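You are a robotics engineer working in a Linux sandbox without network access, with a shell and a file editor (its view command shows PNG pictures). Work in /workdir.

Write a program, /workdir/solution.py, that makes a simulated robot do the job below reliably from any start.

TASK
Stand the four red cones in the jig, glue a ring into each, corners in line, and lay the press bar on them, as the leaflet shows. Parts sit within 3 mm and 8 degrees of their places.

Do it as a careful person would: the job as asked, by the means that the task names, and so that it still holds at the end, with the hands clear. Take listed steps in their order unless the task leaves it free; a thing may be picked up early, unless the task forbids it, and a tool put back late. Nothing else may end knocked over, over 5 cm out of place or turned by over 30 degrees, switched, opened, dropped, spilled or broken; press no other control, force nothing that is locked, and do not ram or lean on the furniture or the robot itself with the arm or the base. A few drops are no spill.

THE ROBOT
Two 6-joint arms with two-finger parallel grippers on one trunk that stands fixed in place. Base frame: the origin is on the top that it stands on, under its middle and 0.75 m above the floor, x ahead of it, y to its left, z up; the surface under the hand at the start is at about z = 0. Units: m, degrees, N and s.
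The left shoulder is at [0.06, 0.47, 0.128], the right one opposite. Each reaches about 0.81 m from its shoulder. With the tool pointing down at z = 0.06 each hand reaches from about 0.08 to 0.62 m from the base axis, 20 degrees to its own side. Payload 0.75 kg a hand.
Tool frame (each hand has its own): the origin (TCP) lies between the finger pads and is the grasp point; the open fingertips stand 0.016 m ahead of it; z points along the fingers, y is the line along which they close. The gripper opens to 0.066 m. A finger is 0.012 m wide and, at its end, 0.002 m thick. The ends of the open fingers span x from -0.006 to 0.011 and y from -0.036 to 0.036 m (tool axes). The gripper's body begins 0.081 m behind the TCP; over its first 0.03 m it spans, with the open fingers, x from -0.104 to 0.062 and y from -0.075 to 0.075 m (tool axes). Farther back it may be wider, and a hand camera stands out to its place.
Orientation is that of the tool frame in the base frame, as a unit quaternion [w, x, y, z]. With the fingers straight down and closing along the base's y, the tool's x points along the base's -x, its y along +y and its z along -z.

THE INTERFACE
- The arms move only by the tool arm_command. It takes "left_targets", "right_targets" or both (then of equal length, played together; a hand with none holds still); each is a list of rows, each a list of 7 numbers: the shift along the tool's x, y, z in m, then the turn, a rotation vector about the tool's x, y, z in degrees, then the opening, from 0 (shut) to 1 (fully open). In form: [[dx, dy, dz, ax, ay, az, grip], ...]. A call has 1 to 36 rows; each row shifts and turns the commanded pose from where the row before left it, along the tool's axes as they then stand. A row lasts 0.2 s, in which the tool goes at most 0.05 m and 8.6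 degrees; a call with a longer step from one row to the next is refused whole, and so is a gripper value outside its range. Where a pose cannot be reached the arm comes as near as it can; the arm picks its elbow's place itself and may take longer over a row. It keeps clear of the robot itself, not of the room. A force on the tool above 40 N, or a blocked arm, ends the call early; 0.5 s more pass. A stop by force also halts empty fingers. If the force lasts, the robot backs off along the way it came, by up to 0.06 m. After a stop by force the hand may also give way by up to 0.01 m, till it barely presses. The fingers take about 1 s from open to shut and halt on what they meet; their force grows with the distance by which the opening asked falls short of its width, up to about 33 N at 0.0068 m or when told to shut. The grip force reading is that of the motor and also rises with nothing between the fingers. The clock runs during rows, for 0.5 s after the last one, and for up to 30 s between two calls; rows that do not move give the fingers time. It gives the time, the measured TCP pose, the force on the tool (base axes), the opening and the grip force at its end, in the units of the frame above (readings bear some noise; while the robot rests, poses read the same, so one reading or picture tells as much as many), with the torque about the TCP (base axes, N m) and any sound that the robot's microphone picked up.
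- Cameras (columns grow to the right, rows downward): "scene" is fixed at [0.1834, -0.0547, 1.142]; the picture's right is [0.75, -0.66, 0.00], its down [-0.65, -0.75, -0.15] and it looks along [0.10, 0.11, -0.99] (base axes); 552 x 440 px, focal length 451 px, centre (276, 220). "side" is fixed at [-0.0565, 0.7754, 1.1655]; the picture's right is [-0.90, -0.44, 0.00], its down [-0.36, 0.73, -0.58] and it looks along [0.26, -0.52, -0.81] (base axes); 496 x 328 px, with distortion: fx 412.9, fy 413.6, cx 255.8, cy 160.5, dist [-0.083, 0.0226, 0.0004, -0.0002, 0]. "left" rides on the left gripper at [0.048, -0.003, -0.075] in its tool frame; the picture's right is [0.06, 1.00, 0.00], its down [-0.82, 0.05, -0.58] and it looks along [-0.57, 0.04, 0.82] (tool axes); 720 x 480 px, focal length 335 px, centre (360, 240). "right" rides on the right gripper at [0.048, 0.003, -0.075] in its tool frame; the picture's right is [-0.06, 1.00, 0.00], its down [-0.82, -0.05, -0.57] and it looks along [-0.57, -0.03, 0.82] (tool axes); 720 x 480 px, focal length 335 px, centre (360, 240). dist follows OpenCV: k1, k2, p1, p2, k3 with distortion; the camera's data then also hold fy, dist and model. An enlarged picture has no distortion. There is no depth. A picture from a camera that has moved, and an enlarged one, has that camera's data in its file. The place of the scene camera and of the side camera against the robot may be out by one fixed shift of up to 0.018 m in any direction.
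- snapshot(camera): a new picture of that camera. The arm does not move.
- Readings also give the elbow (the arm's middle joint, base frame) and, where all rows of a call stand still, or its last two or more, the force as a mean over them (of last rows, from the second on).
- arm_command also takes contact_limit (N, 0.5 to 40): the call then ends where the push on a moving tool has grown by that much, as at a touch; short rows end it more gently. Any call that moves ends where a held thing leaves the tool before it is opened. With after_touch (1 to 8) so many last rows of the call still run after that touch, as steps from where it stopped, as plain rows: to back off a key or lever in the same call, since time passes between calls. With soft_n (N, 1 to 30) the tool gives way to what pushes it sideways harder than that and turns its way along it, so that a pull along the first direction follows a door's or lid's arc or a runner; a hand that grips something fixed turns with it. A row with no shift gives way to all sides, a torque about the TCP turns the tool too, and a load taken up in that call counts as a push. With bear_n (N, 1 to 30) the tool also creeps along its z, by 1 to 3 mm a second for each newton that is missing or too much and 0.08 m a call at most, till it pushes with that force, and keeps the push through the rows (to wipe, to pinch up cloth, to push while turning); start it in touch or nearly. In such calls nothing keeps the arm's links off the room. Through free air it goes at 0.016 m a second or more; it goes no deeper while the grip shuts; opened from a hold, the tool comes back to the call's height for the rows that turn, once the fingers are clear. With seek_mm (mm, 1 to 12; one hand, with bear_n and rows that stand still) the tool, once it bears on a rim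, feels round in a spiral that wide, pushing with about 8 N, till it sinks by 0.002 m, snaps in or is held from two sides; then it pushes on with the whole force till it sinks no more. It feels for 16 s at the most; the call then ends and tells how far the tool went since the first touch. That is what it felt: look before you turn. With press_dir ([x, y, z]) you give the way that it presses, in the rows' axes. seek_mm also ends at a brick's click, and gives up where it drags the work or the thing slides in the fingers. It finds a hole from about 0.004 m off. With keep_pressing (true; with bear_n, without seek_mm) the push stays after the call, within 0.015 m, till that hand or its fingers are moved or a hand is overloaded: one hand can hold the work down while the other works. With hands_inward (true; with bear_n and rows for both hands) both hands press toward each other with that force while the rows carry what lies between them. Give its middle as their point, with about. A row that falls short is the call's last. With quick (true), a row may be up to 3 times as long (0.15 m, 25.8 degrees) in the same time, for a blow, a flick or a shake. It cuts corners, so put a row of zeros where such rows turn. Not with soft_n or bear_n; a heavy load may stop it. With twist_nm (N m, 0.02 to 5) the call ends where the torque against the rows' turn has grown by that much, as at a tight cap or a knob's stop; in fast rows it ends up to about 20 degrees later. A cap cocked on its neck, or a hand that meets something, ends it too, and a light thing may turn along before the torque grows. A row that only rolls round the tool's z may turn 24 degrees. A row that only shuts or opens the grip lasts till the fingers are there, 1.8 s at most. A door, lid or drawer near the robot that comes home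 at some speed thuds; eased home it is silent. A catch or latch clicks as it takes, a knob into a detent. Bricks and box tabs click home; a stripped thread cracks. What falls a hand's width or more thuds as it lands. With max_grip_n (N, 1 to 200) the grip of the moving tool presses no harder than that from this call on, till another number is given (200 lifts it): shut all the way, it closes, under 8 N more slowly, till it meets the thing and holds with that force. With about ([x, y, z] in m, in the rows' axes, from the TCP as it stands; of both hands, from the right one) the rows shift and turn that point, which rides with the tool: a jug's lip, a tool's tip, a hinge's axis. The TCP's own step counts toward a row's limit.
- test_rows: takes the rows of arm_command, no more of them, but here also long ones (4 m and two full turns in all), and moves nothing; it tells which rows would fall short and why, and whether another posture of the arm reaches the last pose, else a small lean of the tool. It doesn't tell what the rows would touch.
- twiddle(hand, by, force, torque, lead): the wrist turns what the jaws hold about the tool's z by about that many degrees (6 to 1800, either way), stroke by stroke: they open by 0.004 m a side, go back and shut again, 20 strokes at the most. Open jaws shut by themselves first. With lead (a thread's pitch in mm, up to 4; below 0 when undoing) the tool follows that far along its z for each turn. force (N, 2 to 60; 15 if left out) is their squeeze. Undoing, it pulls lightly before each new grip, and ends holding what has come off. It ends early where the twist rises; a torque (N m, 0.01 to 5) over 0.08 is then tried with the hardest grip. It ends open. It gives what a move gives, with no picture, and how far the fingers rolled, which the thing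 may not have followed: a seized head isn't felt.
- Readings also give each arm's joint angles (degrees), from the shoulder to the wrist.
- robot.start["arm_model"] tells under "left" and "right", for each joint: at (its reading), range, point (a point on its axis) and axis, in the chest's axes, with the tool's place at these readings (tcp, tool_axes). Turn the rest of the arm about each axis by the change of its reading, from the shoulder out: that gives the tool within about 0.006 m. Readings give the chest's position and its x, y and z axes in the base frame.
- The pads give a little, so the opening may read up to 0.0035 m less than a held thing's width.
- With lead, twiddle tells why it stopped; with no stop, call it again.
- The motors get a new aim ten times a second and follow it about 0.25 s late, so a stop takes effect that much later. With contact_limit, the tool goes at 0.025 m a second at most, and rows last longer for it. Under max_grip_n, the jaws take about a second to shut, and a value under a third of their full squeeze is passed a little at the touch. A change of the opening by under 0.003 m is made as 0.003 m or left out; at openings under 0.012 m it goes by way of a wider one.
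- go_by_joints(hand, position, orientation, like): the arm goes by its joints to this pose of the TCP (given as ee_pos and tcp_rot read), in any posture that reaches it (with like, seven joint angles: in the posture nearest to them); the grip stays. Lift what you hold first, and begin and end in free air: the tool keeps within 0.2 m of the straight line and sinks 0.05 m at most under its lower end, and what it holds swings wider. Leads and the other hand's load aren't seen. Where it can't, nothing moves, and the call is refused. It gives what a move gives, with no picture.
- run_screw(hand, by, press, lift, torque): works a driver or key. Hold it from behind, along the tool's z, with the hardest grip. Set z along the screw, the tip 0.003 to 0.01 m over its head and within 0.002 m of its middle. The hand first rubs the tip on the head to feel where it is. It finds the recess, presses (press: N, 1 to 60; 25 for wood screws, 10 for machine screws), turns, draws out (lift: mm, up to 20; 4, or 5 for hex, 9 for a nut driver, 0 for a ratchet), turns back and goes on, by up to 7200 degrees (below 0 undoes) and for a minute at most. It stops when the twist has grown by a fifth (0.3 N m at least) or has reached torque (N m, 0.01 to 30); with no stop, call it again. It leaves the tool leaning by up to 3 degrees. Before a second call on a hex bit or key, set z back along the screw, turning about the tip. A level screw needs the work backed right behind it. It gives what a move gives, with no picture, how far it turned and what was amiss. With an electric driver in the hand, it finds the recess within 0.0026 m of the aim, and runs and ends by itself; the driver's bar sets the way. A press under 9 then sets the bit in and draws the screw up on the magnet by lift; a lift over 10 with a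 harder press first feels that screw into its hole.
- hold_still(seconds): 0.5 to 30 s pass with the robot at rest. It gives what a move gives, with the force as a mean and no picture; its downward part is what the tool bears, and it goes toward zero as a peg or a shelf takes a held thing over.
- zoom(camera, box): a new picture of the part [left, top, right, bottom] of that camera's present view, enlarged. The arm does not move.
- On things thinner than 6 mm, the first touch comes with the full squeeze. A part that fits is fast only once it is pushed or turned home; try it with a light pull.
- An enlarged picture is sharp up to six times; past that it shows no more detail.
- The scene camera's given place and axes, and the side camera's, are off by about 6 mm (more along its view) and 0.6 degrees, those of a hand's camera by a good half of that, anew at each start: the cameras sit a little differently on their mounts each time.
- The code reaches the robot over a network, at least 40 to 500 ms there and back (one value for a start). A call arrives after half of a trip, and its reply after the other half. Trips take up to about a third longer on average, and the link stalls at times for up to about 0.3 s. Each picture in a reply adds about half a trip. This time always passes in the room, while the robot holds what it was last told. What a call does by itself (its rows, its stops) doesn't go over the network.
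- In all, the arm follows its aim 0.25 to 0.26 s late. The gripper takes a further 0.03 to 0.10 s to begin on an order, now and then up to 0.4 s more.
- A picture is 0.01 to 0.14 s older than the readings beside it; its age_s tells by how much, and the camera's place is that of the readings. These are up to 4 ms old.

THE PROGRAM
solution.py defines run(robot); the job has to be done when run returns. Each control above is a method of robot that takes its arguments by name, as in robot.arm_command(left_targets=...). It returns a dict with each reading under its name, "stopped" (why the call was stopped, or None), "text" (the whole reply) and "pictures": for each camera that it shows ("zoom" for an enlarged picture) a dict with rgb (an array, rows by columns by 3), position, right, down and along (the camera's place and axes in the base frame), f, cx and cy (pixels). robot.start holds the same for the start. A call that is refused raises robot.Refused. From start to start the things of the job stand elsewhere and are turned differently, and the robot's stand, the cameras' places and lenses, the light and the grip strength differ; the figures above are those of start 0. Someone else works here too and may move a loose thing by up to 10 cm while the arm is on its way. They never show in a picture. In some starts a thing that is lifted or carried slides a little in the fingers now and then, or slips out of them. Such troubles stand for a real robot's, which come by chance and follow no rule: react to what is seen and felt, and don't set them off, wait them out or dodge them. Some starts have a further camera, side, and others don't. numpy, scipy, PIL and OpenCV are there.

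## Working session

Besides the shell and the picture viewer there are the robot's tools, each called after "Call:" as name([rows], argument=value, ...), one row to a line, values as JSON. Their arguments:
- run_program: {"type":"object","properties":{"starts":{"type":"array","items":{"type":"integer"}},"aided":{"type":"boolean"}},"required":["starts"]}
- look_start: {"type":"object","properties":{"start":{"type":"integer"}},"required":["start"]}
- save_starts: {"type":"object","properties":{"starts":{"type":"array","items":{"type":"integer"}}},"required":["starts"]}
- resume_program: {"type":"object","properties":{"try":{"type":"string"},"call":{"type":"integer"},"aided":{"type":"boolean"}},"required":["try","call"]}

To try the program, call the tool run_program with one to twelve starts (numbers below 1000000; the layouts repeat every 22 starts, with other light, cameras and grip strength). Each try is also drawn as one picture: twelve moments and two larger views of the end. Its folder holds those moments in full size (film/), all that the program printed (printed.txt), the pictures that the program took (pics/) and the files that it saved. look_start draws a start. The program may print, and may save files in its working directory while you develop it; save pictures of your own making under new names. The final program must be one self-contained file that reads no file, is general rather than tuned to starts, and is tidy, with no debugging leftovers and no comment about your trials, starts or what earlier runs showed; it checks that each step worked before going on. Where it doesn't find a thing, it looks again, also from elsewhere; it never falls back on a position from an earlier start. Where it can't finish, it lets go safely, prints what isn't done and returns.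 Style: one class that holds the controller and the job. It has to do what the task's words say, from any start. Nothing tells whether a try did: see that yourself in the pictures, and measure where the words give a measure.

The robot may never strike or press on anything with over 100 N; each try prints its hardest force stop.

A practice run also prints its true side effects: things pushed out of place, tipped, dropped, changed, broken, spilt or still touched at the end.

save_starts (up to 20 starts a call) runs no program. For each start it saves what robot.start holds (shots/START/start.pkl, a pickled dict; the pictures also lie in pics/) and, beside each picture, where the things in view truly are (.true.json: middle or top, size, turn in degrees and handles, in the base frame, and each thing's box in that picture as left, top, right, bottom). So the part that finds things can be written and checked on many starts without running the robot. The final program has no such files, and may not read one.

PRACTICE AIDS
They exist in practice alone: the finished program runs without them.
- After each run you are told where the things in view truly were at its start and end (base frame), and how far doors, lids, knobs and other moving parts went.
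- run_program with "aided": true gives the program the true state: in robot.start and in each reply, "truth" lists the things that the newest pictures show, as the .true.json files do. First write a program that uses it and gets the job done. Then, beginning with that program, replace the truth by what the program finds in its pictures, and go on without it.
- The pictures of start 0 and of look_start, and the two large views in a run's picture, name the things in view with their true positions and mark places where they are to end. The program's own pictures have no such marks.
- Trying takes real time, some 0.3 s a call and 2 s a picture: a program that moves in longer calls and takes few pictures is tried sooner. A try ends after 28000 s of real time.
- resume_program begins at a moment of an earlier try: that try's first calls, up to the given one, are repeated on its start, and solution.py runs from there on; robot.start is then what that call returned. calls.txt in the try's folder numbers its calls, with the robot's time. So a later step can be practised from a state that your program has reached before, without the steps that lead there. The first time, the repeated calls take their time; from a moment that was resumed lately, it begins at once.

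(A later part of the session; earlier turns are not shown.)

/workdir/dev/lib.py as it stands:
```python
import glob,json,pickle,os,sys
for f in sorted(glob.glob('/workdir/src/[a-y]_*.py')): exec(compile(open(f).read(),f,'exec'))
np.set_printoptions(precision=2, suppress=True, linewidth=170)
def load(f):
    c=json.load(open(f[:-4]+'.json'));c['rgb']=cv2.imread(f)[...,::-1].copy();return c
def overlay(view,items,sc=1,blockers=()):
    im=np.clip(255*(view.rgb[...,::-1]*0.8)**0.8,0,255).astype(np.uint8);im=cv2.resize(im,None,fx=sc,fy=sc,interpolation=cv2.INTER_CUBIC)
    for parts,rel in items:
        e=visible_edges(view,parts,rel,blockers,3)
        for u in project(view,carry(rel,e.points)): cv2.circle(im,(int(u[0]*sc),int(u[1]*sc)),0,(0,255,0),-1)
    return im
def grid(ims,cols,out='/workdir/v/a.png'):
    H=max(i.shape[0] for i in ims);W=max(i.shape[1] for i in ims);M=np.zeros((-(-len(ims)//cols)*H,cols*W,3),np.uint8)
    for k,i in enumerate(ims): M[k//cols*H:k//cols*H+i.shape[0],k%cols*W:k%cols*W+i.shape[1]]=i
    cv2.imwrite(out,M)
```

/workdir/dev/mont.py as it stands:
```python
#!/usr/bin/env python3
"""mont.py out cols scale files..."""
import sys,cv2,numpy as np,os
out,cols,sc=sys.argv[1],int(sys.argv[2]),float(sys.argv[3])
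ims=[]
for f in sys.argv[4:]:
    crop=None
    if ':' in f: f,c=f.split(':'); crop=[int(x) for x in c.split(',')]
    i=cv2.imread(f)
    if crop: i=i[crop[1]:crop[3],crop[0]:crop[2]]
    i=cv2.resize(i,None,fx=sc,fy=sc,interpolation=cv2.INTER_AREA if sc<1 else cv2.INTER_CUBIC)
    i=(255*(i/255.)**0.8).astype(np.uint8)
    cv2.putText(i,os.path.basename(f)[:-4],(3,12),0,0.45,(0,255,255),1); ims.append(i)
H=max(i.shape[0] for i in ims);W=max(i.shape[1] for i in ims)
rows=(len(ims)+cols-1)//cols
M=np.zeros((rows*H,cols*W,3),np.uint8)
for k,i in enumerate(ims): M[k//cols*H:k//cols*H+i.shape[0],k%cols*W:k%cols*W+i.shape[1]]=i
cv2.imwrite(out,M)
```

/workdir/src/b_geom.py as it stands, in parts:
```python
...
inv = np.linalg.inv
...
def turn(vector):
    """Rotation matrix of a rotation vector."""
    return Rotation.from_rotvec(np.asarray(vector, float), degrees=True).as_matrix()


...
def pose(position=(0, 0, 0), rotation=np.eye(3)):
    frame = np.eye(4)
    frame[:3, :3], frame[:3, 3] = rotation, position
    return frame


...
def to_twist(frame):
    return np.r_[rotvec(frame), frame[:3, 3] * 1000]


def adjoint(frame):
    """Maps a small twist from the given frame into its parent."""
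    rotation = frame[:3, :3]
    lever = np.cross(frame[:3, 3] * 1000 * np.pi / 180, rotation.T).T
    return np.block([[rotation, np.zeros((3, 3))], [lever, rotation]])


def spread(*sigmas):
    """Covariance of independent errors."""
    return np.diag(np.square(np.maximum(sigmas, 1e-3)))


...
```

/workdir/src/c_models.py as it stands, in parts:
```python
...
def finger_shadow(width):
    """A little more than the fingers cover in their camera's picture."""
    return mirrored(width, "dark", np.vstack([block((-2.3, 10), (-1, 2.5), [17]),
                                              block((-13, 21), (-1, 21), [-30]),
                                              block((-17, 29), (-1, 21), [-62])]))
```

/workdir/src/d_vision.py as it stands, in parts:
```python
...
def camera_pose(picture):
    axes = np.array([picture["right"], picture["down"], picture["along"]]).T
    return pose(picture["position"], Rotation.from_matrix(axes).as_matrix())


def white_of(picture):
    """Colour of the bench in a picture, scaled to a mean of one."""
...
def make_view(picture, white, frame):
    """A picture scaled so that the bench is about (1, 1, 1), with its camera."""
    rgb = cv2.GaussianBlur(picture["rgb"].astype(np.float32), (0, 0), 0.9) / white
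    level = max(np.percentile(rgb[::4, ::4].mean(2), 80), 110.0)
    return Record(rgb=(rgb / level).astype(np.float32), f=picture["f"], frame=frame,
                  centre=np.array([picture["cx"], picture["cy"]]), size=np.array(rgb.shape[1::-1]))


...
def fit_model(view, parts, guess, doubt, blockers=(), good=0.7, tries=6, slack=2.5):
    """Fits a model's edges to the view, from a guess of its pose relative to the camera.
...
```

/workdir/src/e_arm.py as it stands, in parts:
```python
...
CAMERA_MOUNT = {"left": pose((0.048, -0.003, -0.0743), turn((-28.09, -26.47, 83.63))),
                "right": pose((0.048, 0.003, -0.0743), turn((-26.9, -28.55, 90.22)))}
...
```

View /workdir/start0/pics/000_scene.png

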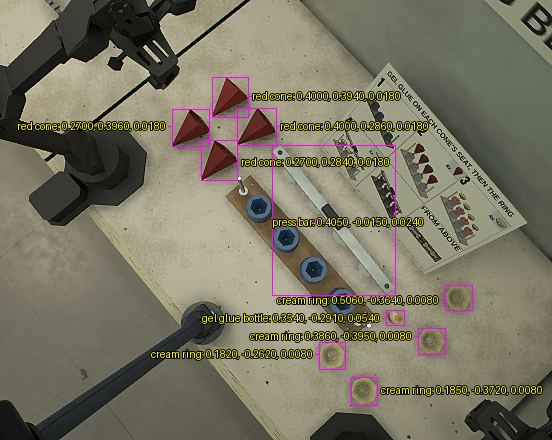

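```bash
cd /workdir; ls runs/004_start4/pics runs/005_start4/pics runs/006_start4/pics runs/003_start4/pics| grep png | tr '\n' ' '; python3 -c "
import json
for t in json.load(open('shots/4/pics/000_scene.true.json')): print(t)
" | cut -c1-250; cat dev/fitcone.py
```

```text
000_left.png 000_right.png 000_scene.png 000_side.png 001_zoom.png 002_zoom.png 003_zoom.png 004_zoom.png 005_zoom.png 006_zoom.png 007_zoom.png 008_zoom.png 000_left.png 000_right.png 000_scene.png 000_side.png 005_right.png 007_right.png 010_right.png 014_right.png 018_left.png 020_left.png 000_left.png 000_right.png 000_scene.png 000_side.png 003_zoom.png 004_right.png 008_zoom.png 010_right.png 015_zoom.png 016_right.png 022_zoom.png 024_zoom.png 030_zoom.png 031_left.png 033_zoom.png 036_zoom.png 038_zoom.png 000_left.png 000_right.png 000_scene.png 000_side.png 001_zoom.png 002_zoom.png 003_zoom.png 004_zoom.png 005_zoom.png 009_right.png 012_right.png 015_right.png 019_right.png 021_right.png 024_right.png 026_right.png 029_right.png 031_right.png 035_left.png 038_left.png 040_left.png 043_left.png time_s
things
import json,numpy as np
from scipy.optimize import least_squares
from scipy.spatial.transform import Rotation as Rot
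np.set_printoptions(precision=2,suppress=True)
d='runs/005_start4/pics/'
N=None
obs={'030':dict(o=[N,(446,23),(529,197),(424,360),(216,349),(140,159)],g=[(273,60),(414,76),(469,198),(396,312),(252,300),(192,172)],s=[(277,68),(410,83),(461,198),(392,305),(257,293),(199,172)],i=[(254,9),(441,32),(517,197),(418,348),(222,338),N]),
'033':dict(o=[(265,60),(435,85),(527,204),(423,342),(182,325),N],g=[N,N,(470,217),(397,317),(228,301),(184,184)],s=[(285,118),(407,133),(456,221),(380,305),(244,292),(198,188)],t=(315,401)),
'036':dict(o=[N,(440,82),(452,246),(359,372),(204,314),(184,80)],g=[(308,40),(392,100),(402,224),(333,318),(224,276),(211,113)],s=[(308,48),(386,102),(395,220),(333,306),(232,268),(221,116)],t=(109,182))}
cams={k:json.load(open(d+k+'_zoom.json')) for k in obs}
# cone frame: z to the mouth, mouth at z=0; world pose
ax=Rot.from_euler('z',3,degrees=True).as_matrix()@Rot.from_euler('y',71,degrees=True).as_matrix()
O=np.array([.4,.394,.018])+ax[:,2]*.0495
ang=np.radians([30,-30,-90,-150,150,90])
def hexp(r,z): return np.c_[r*np.cos(ang),r*np.sin(ang),np.full(6,z)]
def res(x):
    r=[]
    for n,(k,ob) in enumerate(obs.items()):
        c=cams[k];Rc=np.array([c['right'],c['down'],c['along']]);e=x[5+6*n:11+6*n]
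        Rc=Rc@Rot.from_rotvec(e[:3],degrees=True).as_matrix().T;pc=np.array(c['position'])+e[3:]/1000
        def pr(P):
            Q=(P/1000@ax.T+O-pc)@Rc.T;return Q[:,:2]/Q[:,2:]*c['f']+[c['cx'],c['cy']]
        for key,P in dict(o=hexp(41,0),g=hexp(x[0],x[1]),s=hexp(x[2],x[3]),i=hexp(x[4],0)).items():
            if key in ob:
                for u,v in zip(pr(P),ob[key]):
                    if v: r+=list(u-v)
        if 't' in ob: r+=list((pr(np.array([[0,0,-99.]]))[0]-ob['t'])*0.3)
    return np.array(r)
s=least_squares(res,np.r_[32,-15,30,-15,39,np.zeros(18)],loss='soft_l1')
print(s.x[:5],s.x[5:].reshape(3,6),np.abs(s.fun).mean())
```

```bash
cd /workdir; python3 dev/mont.py v/a.png 3 0.75 runs/005_start4/pics/{003_zoom,004_right,008_zoom,010_right,015_zoom,016_right,022_zoom,024_zoom,030_zoom,031_left,033_zoom,036_zoom}.png; python3 -c "
import json
for t in json.load(open('shots/4/pics/000_scene.true.json'))['things']: print(t)
" | cut -c1-250
```

```text
{'name': 'red cone', 'centre': [0.27, 0.284, 0.018], 'size': [0.082, 0.071, 0.099], 'yaw': 95.0, 'tilt': 71, 'foot_top_z': [-0.032, 0.067], 'box': [131, 213, 163, 253]}
{'name': 'cream ring', 'centre': [0.13, -0.001, 0.008], 'size': [0.067, 0.058, 0.016], 'yaw': -94.0, 'tilt': 0, 'foot_top_z': [0.0, 0.016], 'box': [253, 270, 279, 293]}
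{'name': 'red cone', 'centre': [0.27, 0.396, 0.018], 'size': [0.082, 0.071, 0.099], 'yaw': 86.0, 'tilt': 71, 'foot_top_z': [-0.032, 0.067], 'box': [89, 217, 121, 257]}
{'name': 'cream ring', 'centre': [0.151, -0.349, 0.008], 'size': [0.067, 0.058, 0.016], 'yaw': 12.0, 'tilt': 0, 'foot_top_z': [0.0, 0.016], 'box': [390, 251, 415, 275]}
{'name': 'red cone', 'centre': [0.4, 0.286, 0.018], 'size': [0.082, 0.071, 0.099], 'yaw': 84.0, 'tilt': 71, 'foot_top_z': [-0.032, 0.067], 'box': [133, 166, 164, 204]}
{'name': 'cream ring', 'centre': [0.25, -0.361, 0.008], 'size': [0.067, 0.058, 0.016], 'yaw': 41.0, 'tilt': 0, 'foot_top_z': [0.0, 0.016], 'box': [390, 212, 414, 236]}
{'name': 'red cone', 'centre': [0.4, 0.394, 0.018], 'size': [0.082, 0.071, 0.099], 'yaw': 93.0, 'tilt': 71, 'foot_top_z': [-0.032, 0.067], 'box': [88, 168, 120, 207]}
{'name': 'cream ring', 'centre': [0.337, -0.492, 0.008], 'size': [0.067, 0.058, 0.016], 'yaw': 22.0, 'tilt': 0, 'foot_top_z': [0.0, 0.016], 'box': [434, 177, 459, 199]}
{'name': 'press bar', 'centre': [0.412, -0.024, 0.024], 'size': [0.456, 0.056, 0.048], 'yaw': -96.0, 'tilt': 0, 'foot_top_z': [0.0, 0.048], 'box': [180, 163, 354, 187]}
{'name': 'gel glue bottle', 'centre': [0.447, -0.332, 0.054], 'size': [0.034, 0.023, 0.108], 'yaw': -122.0, 'tilt': 0, 'foot_top_z': [0.0, 0.108], 'box': [374, 139, 391, 159]}
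```

View /workdir/v/a.png

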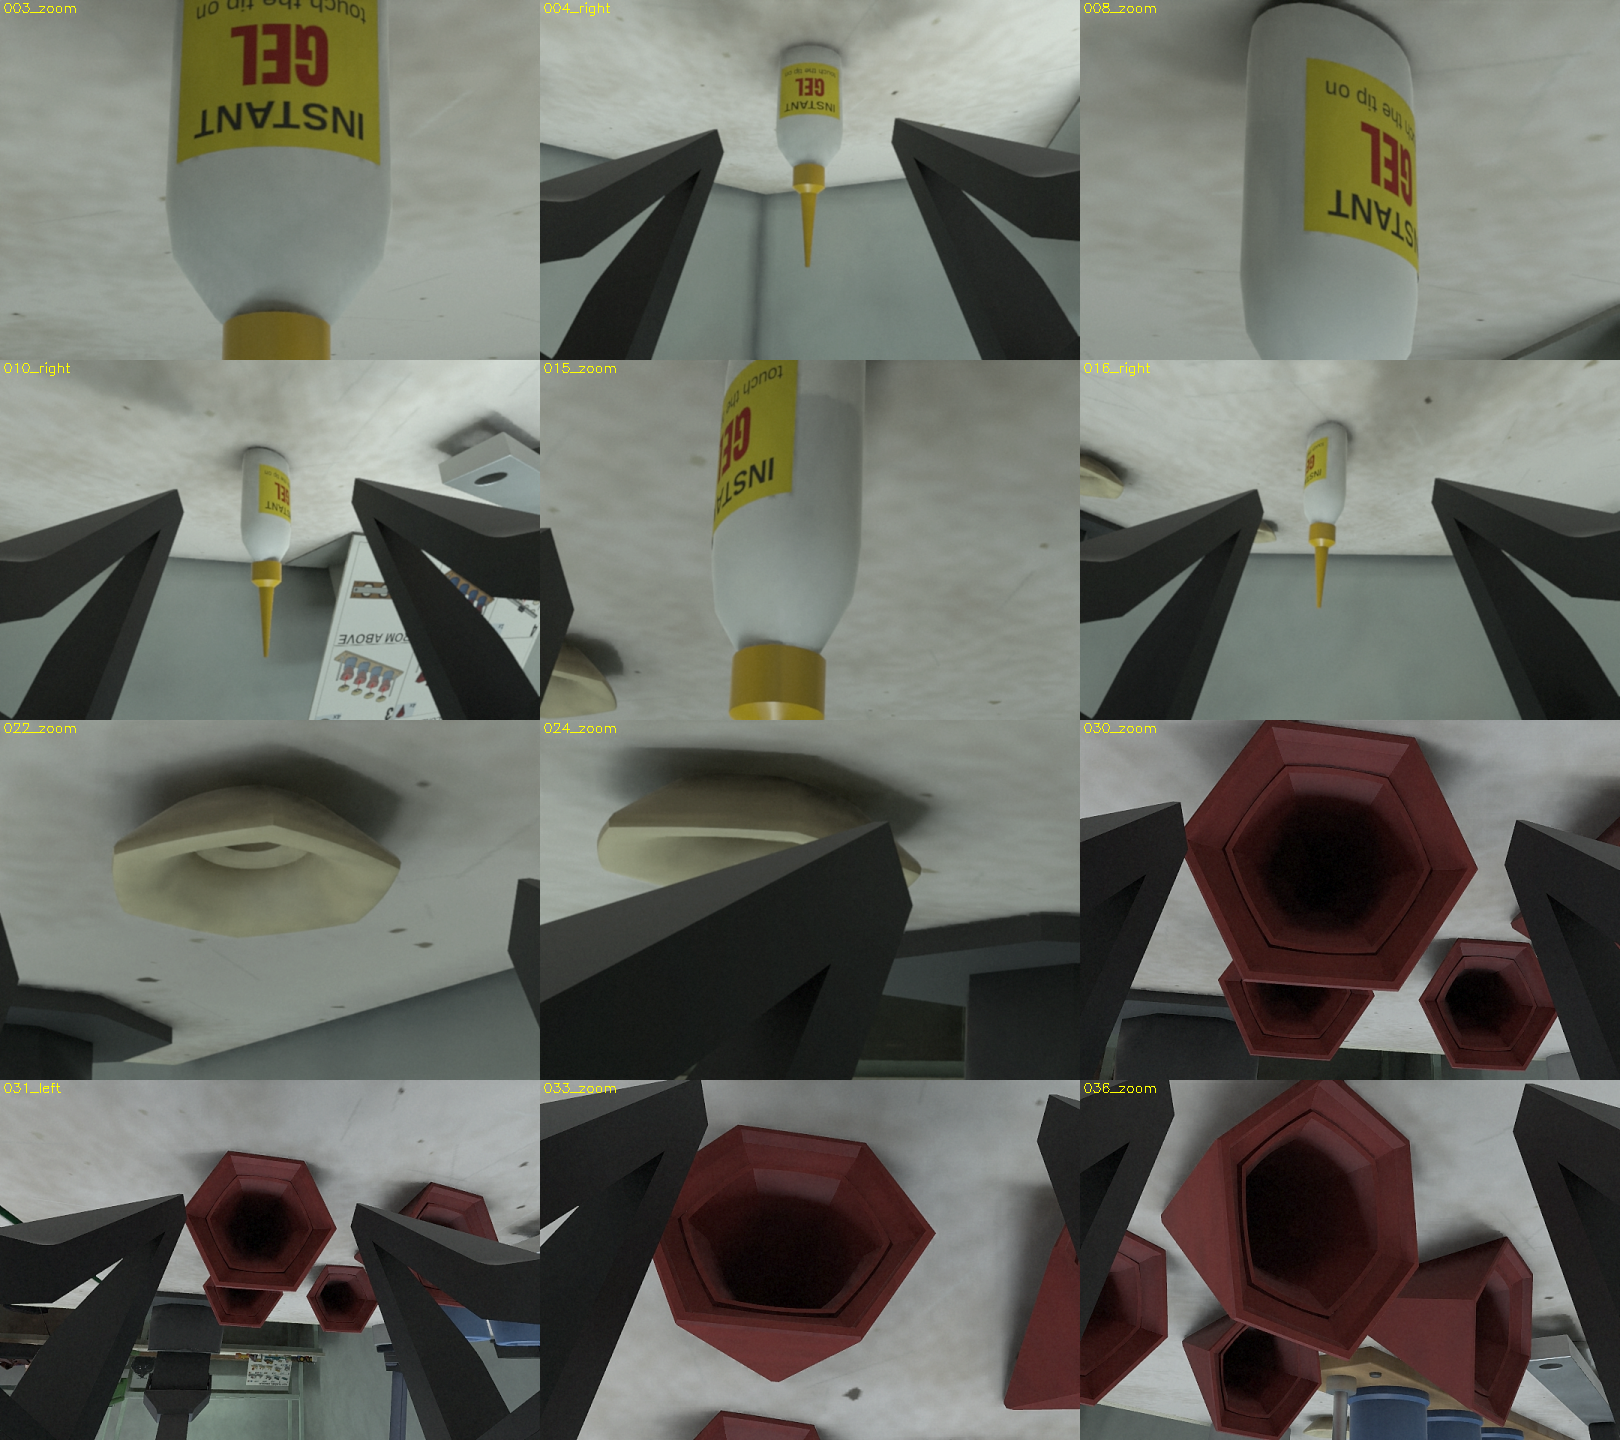

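```bash
cd /workdir; ls v pics; cat dev/rect.py | head -30
```

```text
pics:

v:
a.png
b.png
mleft.png
mright.png
sc0.png
sc12.png
sc18.png
sc6.png
exec(open('/workdir/dev/lib.py').read())
ims=[]
for st in (4,15,18,7,13,19):
    p=load(f'shots/{st}/pics/000_scene.png');v=make_view(p,white_of(p),camera_pose(p))
    xs=np.arange(.8,-.15,-.003);ys=np.arange(.65,-.85,-.003)
    P=np.dstack([*np.meshgrid(ys,xs)][::-1]+[np.zeros((len(xs),len(ys)))])
    im=np.clip(look_up(v.rgb,pixel_of(v,P))[...,::-1]*200,0,255).astype(np.uint8).copy()
    for y in (-.6,-.65,-.7): cv2.line(im,(int((.65-y)/.003),0),(int((.65-y)/.003),400),(0,0,255),1)
    for x in (0,.5,.6): cv2.line(im,(0,int((.8-x)/.003)),(500,int((.8-x)/.003)),(255,0,0),1)
    cv2.putText(im,str(st),(5,20),0,.7,(0,255,255),2);ims.append(im)
grid(ims,3)
def qR(q): return Rotation.from_quat([q[1], q[2], q[3], q[0]]).as_matrix()
for h in SIDE:
    A=[to_twist(inv(pose(rd[h+'_ee_pos'],qR(rd[h+'_tcp_rot'])))@camera_pose(p)) for st in (4,5,2) for hh,rd,p in pickle.load(open(f'runs/007_start{st}/data.pkl','rb')) if hh==h]
    print(np.mean(A,0),np.std(A,0))
    A=[to_twist(inv(chain(h,np.delete(rd[h+'_joint angles'],2)*joint_signs(h))[-1])@pose(rd[h+'_ee_pos'],qR(rd[h+'_tcp_rot']))) for st in (4,5,2) for hh,rd,p in pickle.load(open(f'runs/007_start{st}/data.pkl','rb')) if hh==h]
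    print(np.mean(A,0),np.std(A,0))
for st in range(22):
    L=[t for f in glob.glob(f'shots/{st}/pics/*true.json')+glob.glob(f'shots/{st+22}/pics/*true.json') for t in json.load(open(f))['things'] if t['name']=='leaflet']
    if L: print(st,L[0])
```

```bash
cd /workdir; python3 dev/mont.py v/a.png 3 1.0 runs/003_start4/pics/00[1-8]_zoom.png
```

```text
(no output)
```

View /workdir/v/a.png

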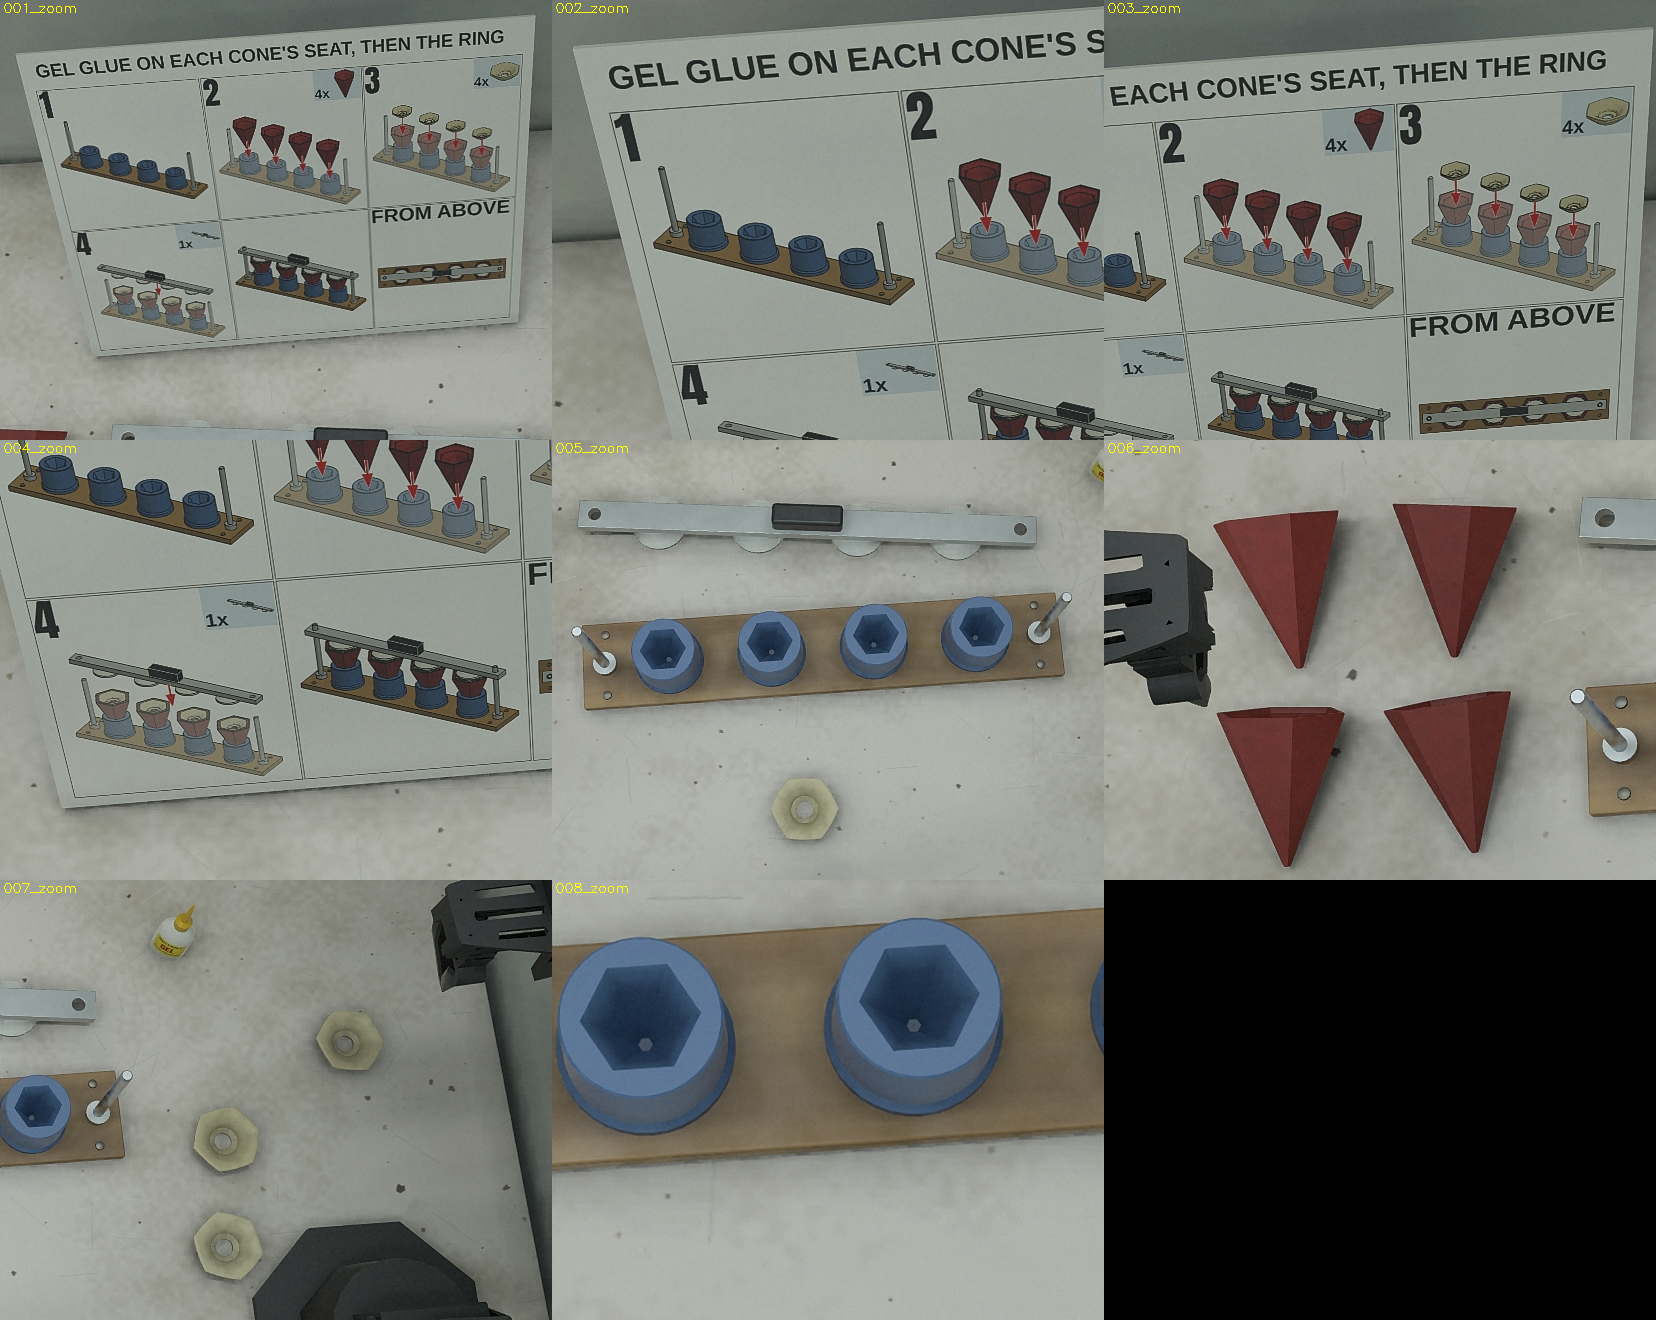

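```bash
cd /workdir; python3 dev/mont.py v/a.png 3 0.75 runs/004_start4/pics/0{05,07,10,14}_right.png runs/004_start4/pics/0{18,20}_left.png;  python3 dev/mont.py v/b.png 2 1.2 runs/005_start4/pics/{022,024,033,036}_zoom.png; cat runs/005_start4/pics/022_zoom.json
```

```text
{"position": [0.4727, -0.4163, 0.0698], "right": [0.4708, -0.8814, 0.0391], "down": [-0.1702, -0.0472, 0.9843], "along": [-0.8657, -0.47, -0.1722], "f": 980.7, "cx": 360.0, "cy": 453.7, "age_s": 0.046}
```

View /workdir/v/a.png

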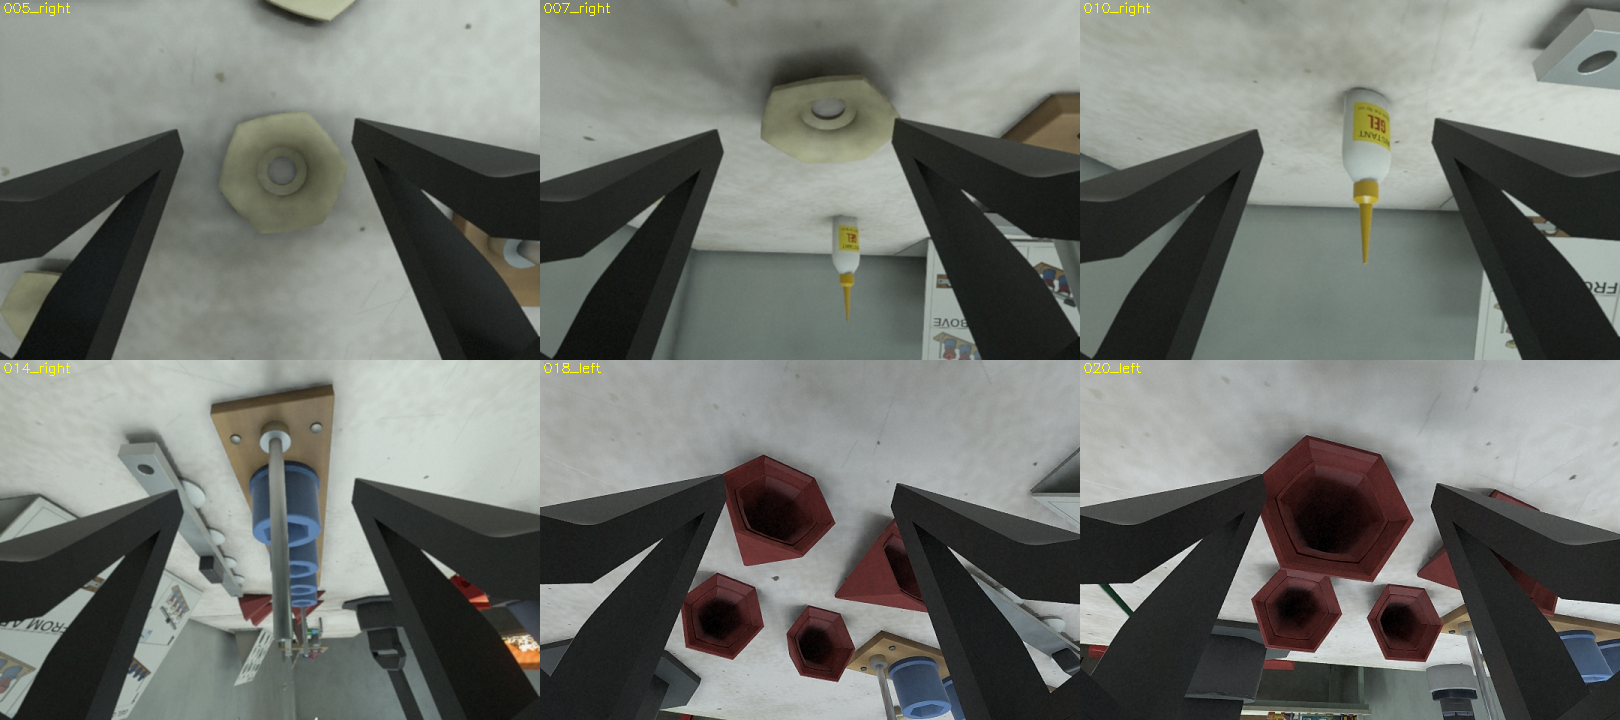

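View /workdir/v/b.png

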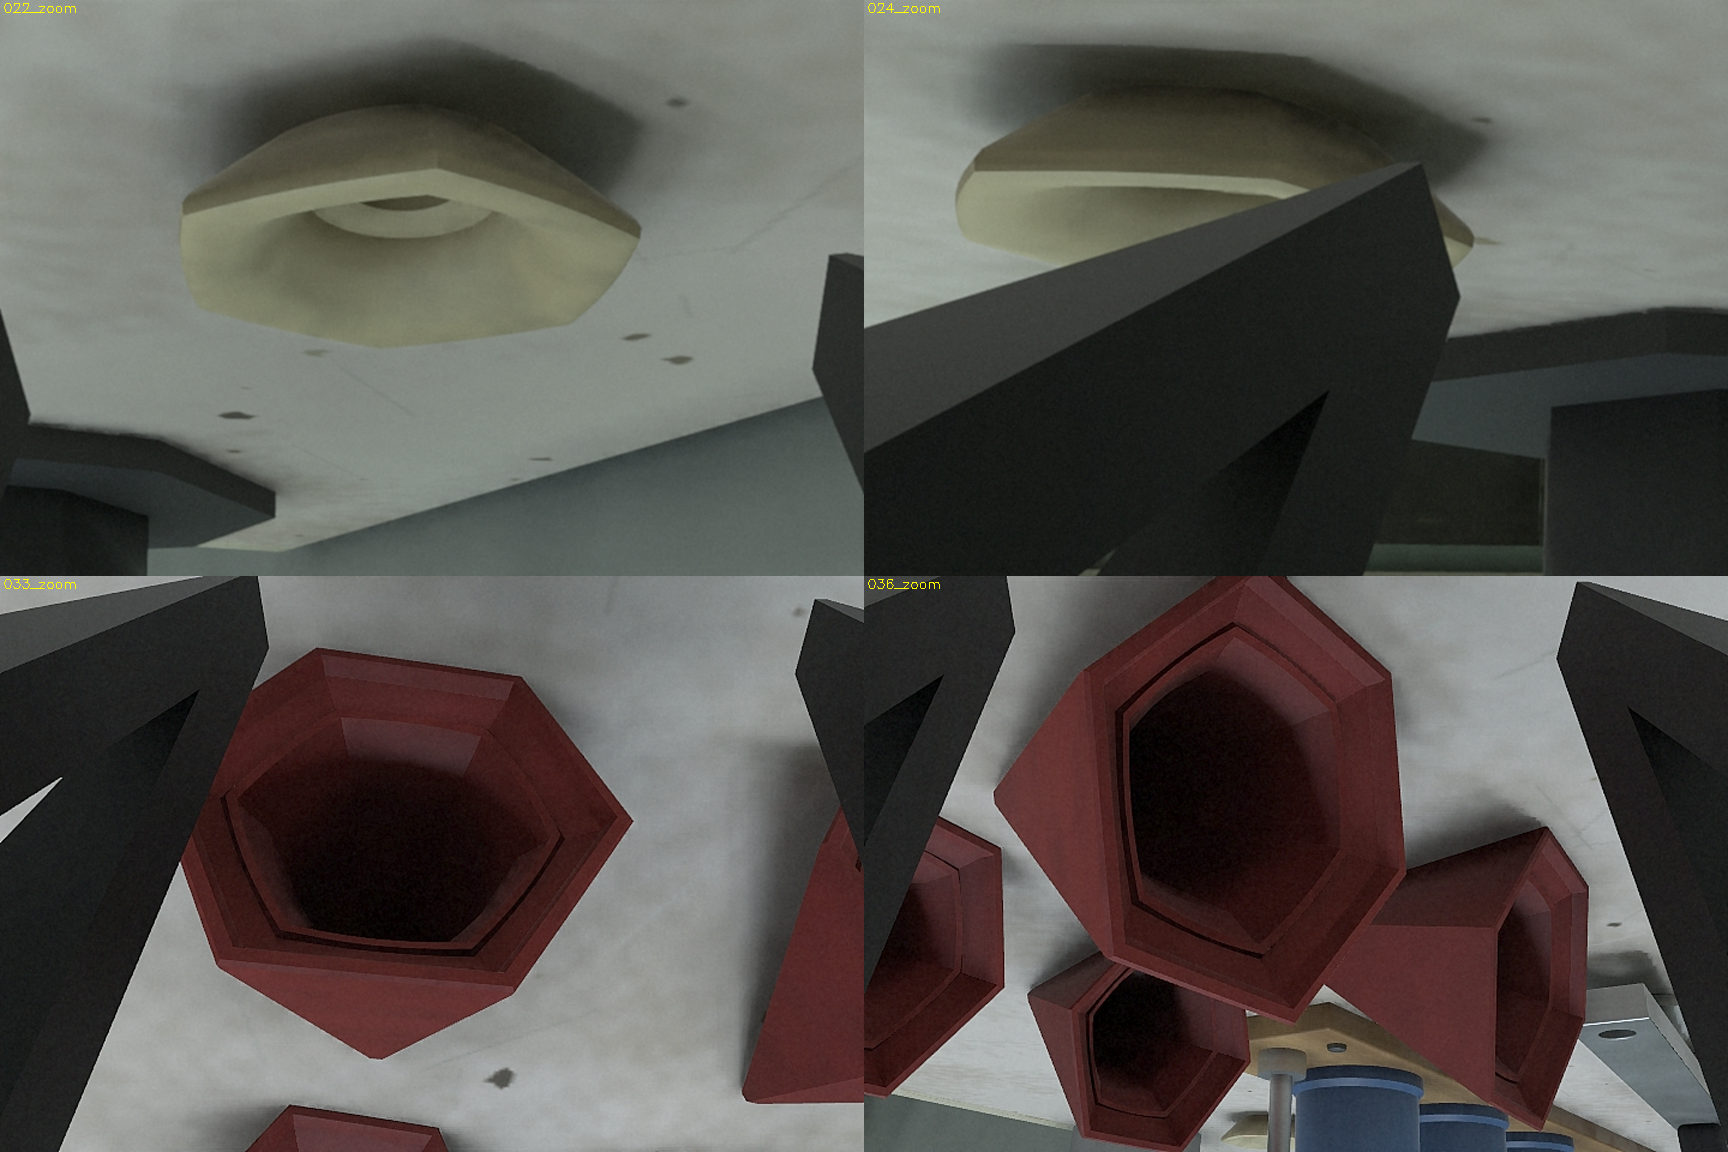

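```bash
cd /workdir; for f in runs/003_start4/pics/000_scene runs/003_start4/pics/007_zoom runs/003_start4/pics/001_zoom runs/005_start4/pics/030_zoom runs/005_start4/pics/031_left runs/005_start4/pics/003_zoom runs/005_start4/pics/004_right; do cat $f.json; echo; done
cat > dev/fit2.py <<'E'
exec(open('/workdir/dev/lib.py').read())
T=json.load(open('shots/4/pics/000_scene.true.json'))['things']
W={c:white_of(load(f'shots/4/pics/000_{c}.png')) for c in ('scene','left','right')}
def tp(t):
    if 'cone' in t['name']:
        R=turn((t['yaw']-90)*Z)@CONE_LYING[:3,:3];return CONE,pose(t['centre']+R[:,2]*.0495,R)
    if 'ring' in t['name']: return RING,pose([*t['centre'][:2],0],turn((t['yaw']-90)*Z))
    if 'bottle' in t['name']: return BOTTLE,pose([*t['centre'][:2],0],turn((t['yaw'])*Z))
    return BAR,pose([*t['centre'][:2],0],turn((t['yaw']-90)*Z))
ims=[]
for f,h,ks in [('004_start4/pics/005_right','right',[5]),('004_start4/pics/007_right','right',[5]),('004_start4/pics/010_right','right',[9]),('005_start4/pics/004_right','right',[9]),('005_start4/pics/016_right','right',[9]),('005_start4/pics/022_zoom','right',[7]),('004_start4/pics/018_left','left',[6,0,2]),('005_start4/pics/033_zoom','left',[6]),('005_start4/pics/036_zoom','left',[6])]:
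    p=load('runs/'+f+'.png');v=make_view(p,W[h],camera_pose(p));items=[]
    bl=[(finger_shadow(.0659),inv(CAMERA_MOUNT[h]))]
    for k in ks:
        M,F=tp(T[k]);tool=v.frame@inv(CAMERA_MOUNT[h]);ad=adjoint(inv(F)@tool)
        r=fit_model(v,M,inv(v.frame)@F,ad@spread(2,2,3,6,6,6)@ad.T,bl)
        print(f,k,round(r.share,2),r.count,to_twist(inv(F)@v.frame@r.relative));items.append((M,r.relative))
    ims.append(overlay(v,items,1,bl)[:400,120:640])
grid(ims,3)
E
python3 dev/fit2.py
```

```text
{"position": [0.0432, -0.0094, 1.1483], "right": [-0.0823, -0.9966, 0.0], "down": [-0.9738, 0.0804, -0.2128], "along": [0.2121, -0.0175, -0.9771], "f": 448.5, "cx": 276.0, "cy": 220.0, "age_s": 0.033}
{"position": [0.0432, -0.0094, 1.1483], "right": [-0.0823, -0.9966, 0.0], "down": [-0.9738, 0.0804, -0.2128], "along": [0.2121, -0.0175, -0.9771], "f": 1233.5, "cx": -120.0, "cy": 247.5, "age_s": 0.034}
{"position": [0.0432, -0.0094, 1.1483], "right": [-0.0823, -0.9966, 0.0], "down": [-0.9738, 0.0804, -0.2128], "along": [0.2121, -0.0175, -0.9771], "f": 1233.5, "cx": 375.0, "cy": 577.5, "age_s": 0.036}
{"position": [0.5575, 0.4052, 0.0989], "right": [0.1052, -0.994, -0.0306], "down": [-0.4123, -0.0716, 0.9082], "along": [-0.905, -0.083, -0.4173], "f": 648.5, "cx": 358.1, "cy": 279.7, "age_s": 0.03}
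{"position": [0.5576, 0.4053, 0.0989], "right": [0.1053, -0.994, -0.0305], "down": [-0.4124, -0.0716, 0.9082], "along": [-0.9049, -0.083, -0.4175], "f": 335.1, "cx": 360.0, "cy": 240.0, "age_s": 0.041}
{"position": [0.3406, -0.2599, 0.0954], "right": [0.5652, 0.8236, 0.0461], "down": [0.1828, -0.1796, 0.9666], "along": [0.8044, -0.5379, -0.252], "f": 1124.7, "cx": 375.1, "cy": 490.1, "age_s": 0.028}
{"position": [0.3406, -0.26, 0.0953], "right": [0.5653, 0.8236, 0.0457], "down": [0.1831, -0.1793, 0.9666], "along": [0.8043, -0.538, -0.2521], "f": 335.1, "cx": 360.0, "cy": 240.0, "age_s": 0.03}
004_start4/pics/005_right 5 0.69 87 [ 0.24 -0.31 -1.12 -1.95  0.35  2.2 ]
004_start4/pics/007_right 5 0.73 108 [  2.28   2.3   -1.16 -12.92  -3.14  -0.5 ]
004_start4/pics/010_right 9 0.82 115 [-2.18  2.23 -0.54 -3.53 -7.48  0.18]
005_start4/pics/004_right 9 0.71 121 [ 1.5   2.74 -0.86 -3.64 -9.34 -3.82]
005_start4/pics/016_right 9 0.87 126 [ 1.75  2.06 -1.37 -7.18 -6.32 -6.58]
005_start4/pics/022_zoom 7 0.64 173 [ 2.13 -1.71 -1.86 -4.48  5.5  -9.21]
004_start4/pics/018_left 6 0.83 85 [ 5.97 -1.41  0.    6.3   7.07  1.13]
004_start4/pics/018_left 0 0.96 65 [  5.59  -1.2    0.03  10.31  18.73 -13.85]
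004_start4/pics/018_left 2 1.0 49 [ 4.83 -1.05  0.12  8.58 20.05 -5.19]
005_start4/pics/033_zoom 6 0.85 186 [ 7.04 -0.85  0.85  3.78  3.87  4.02]
005_start4/pics/036_zoom 6 0.84 212 [ 6.   -1.36 -0.93  7.5   5.98 -7.2 ]
```

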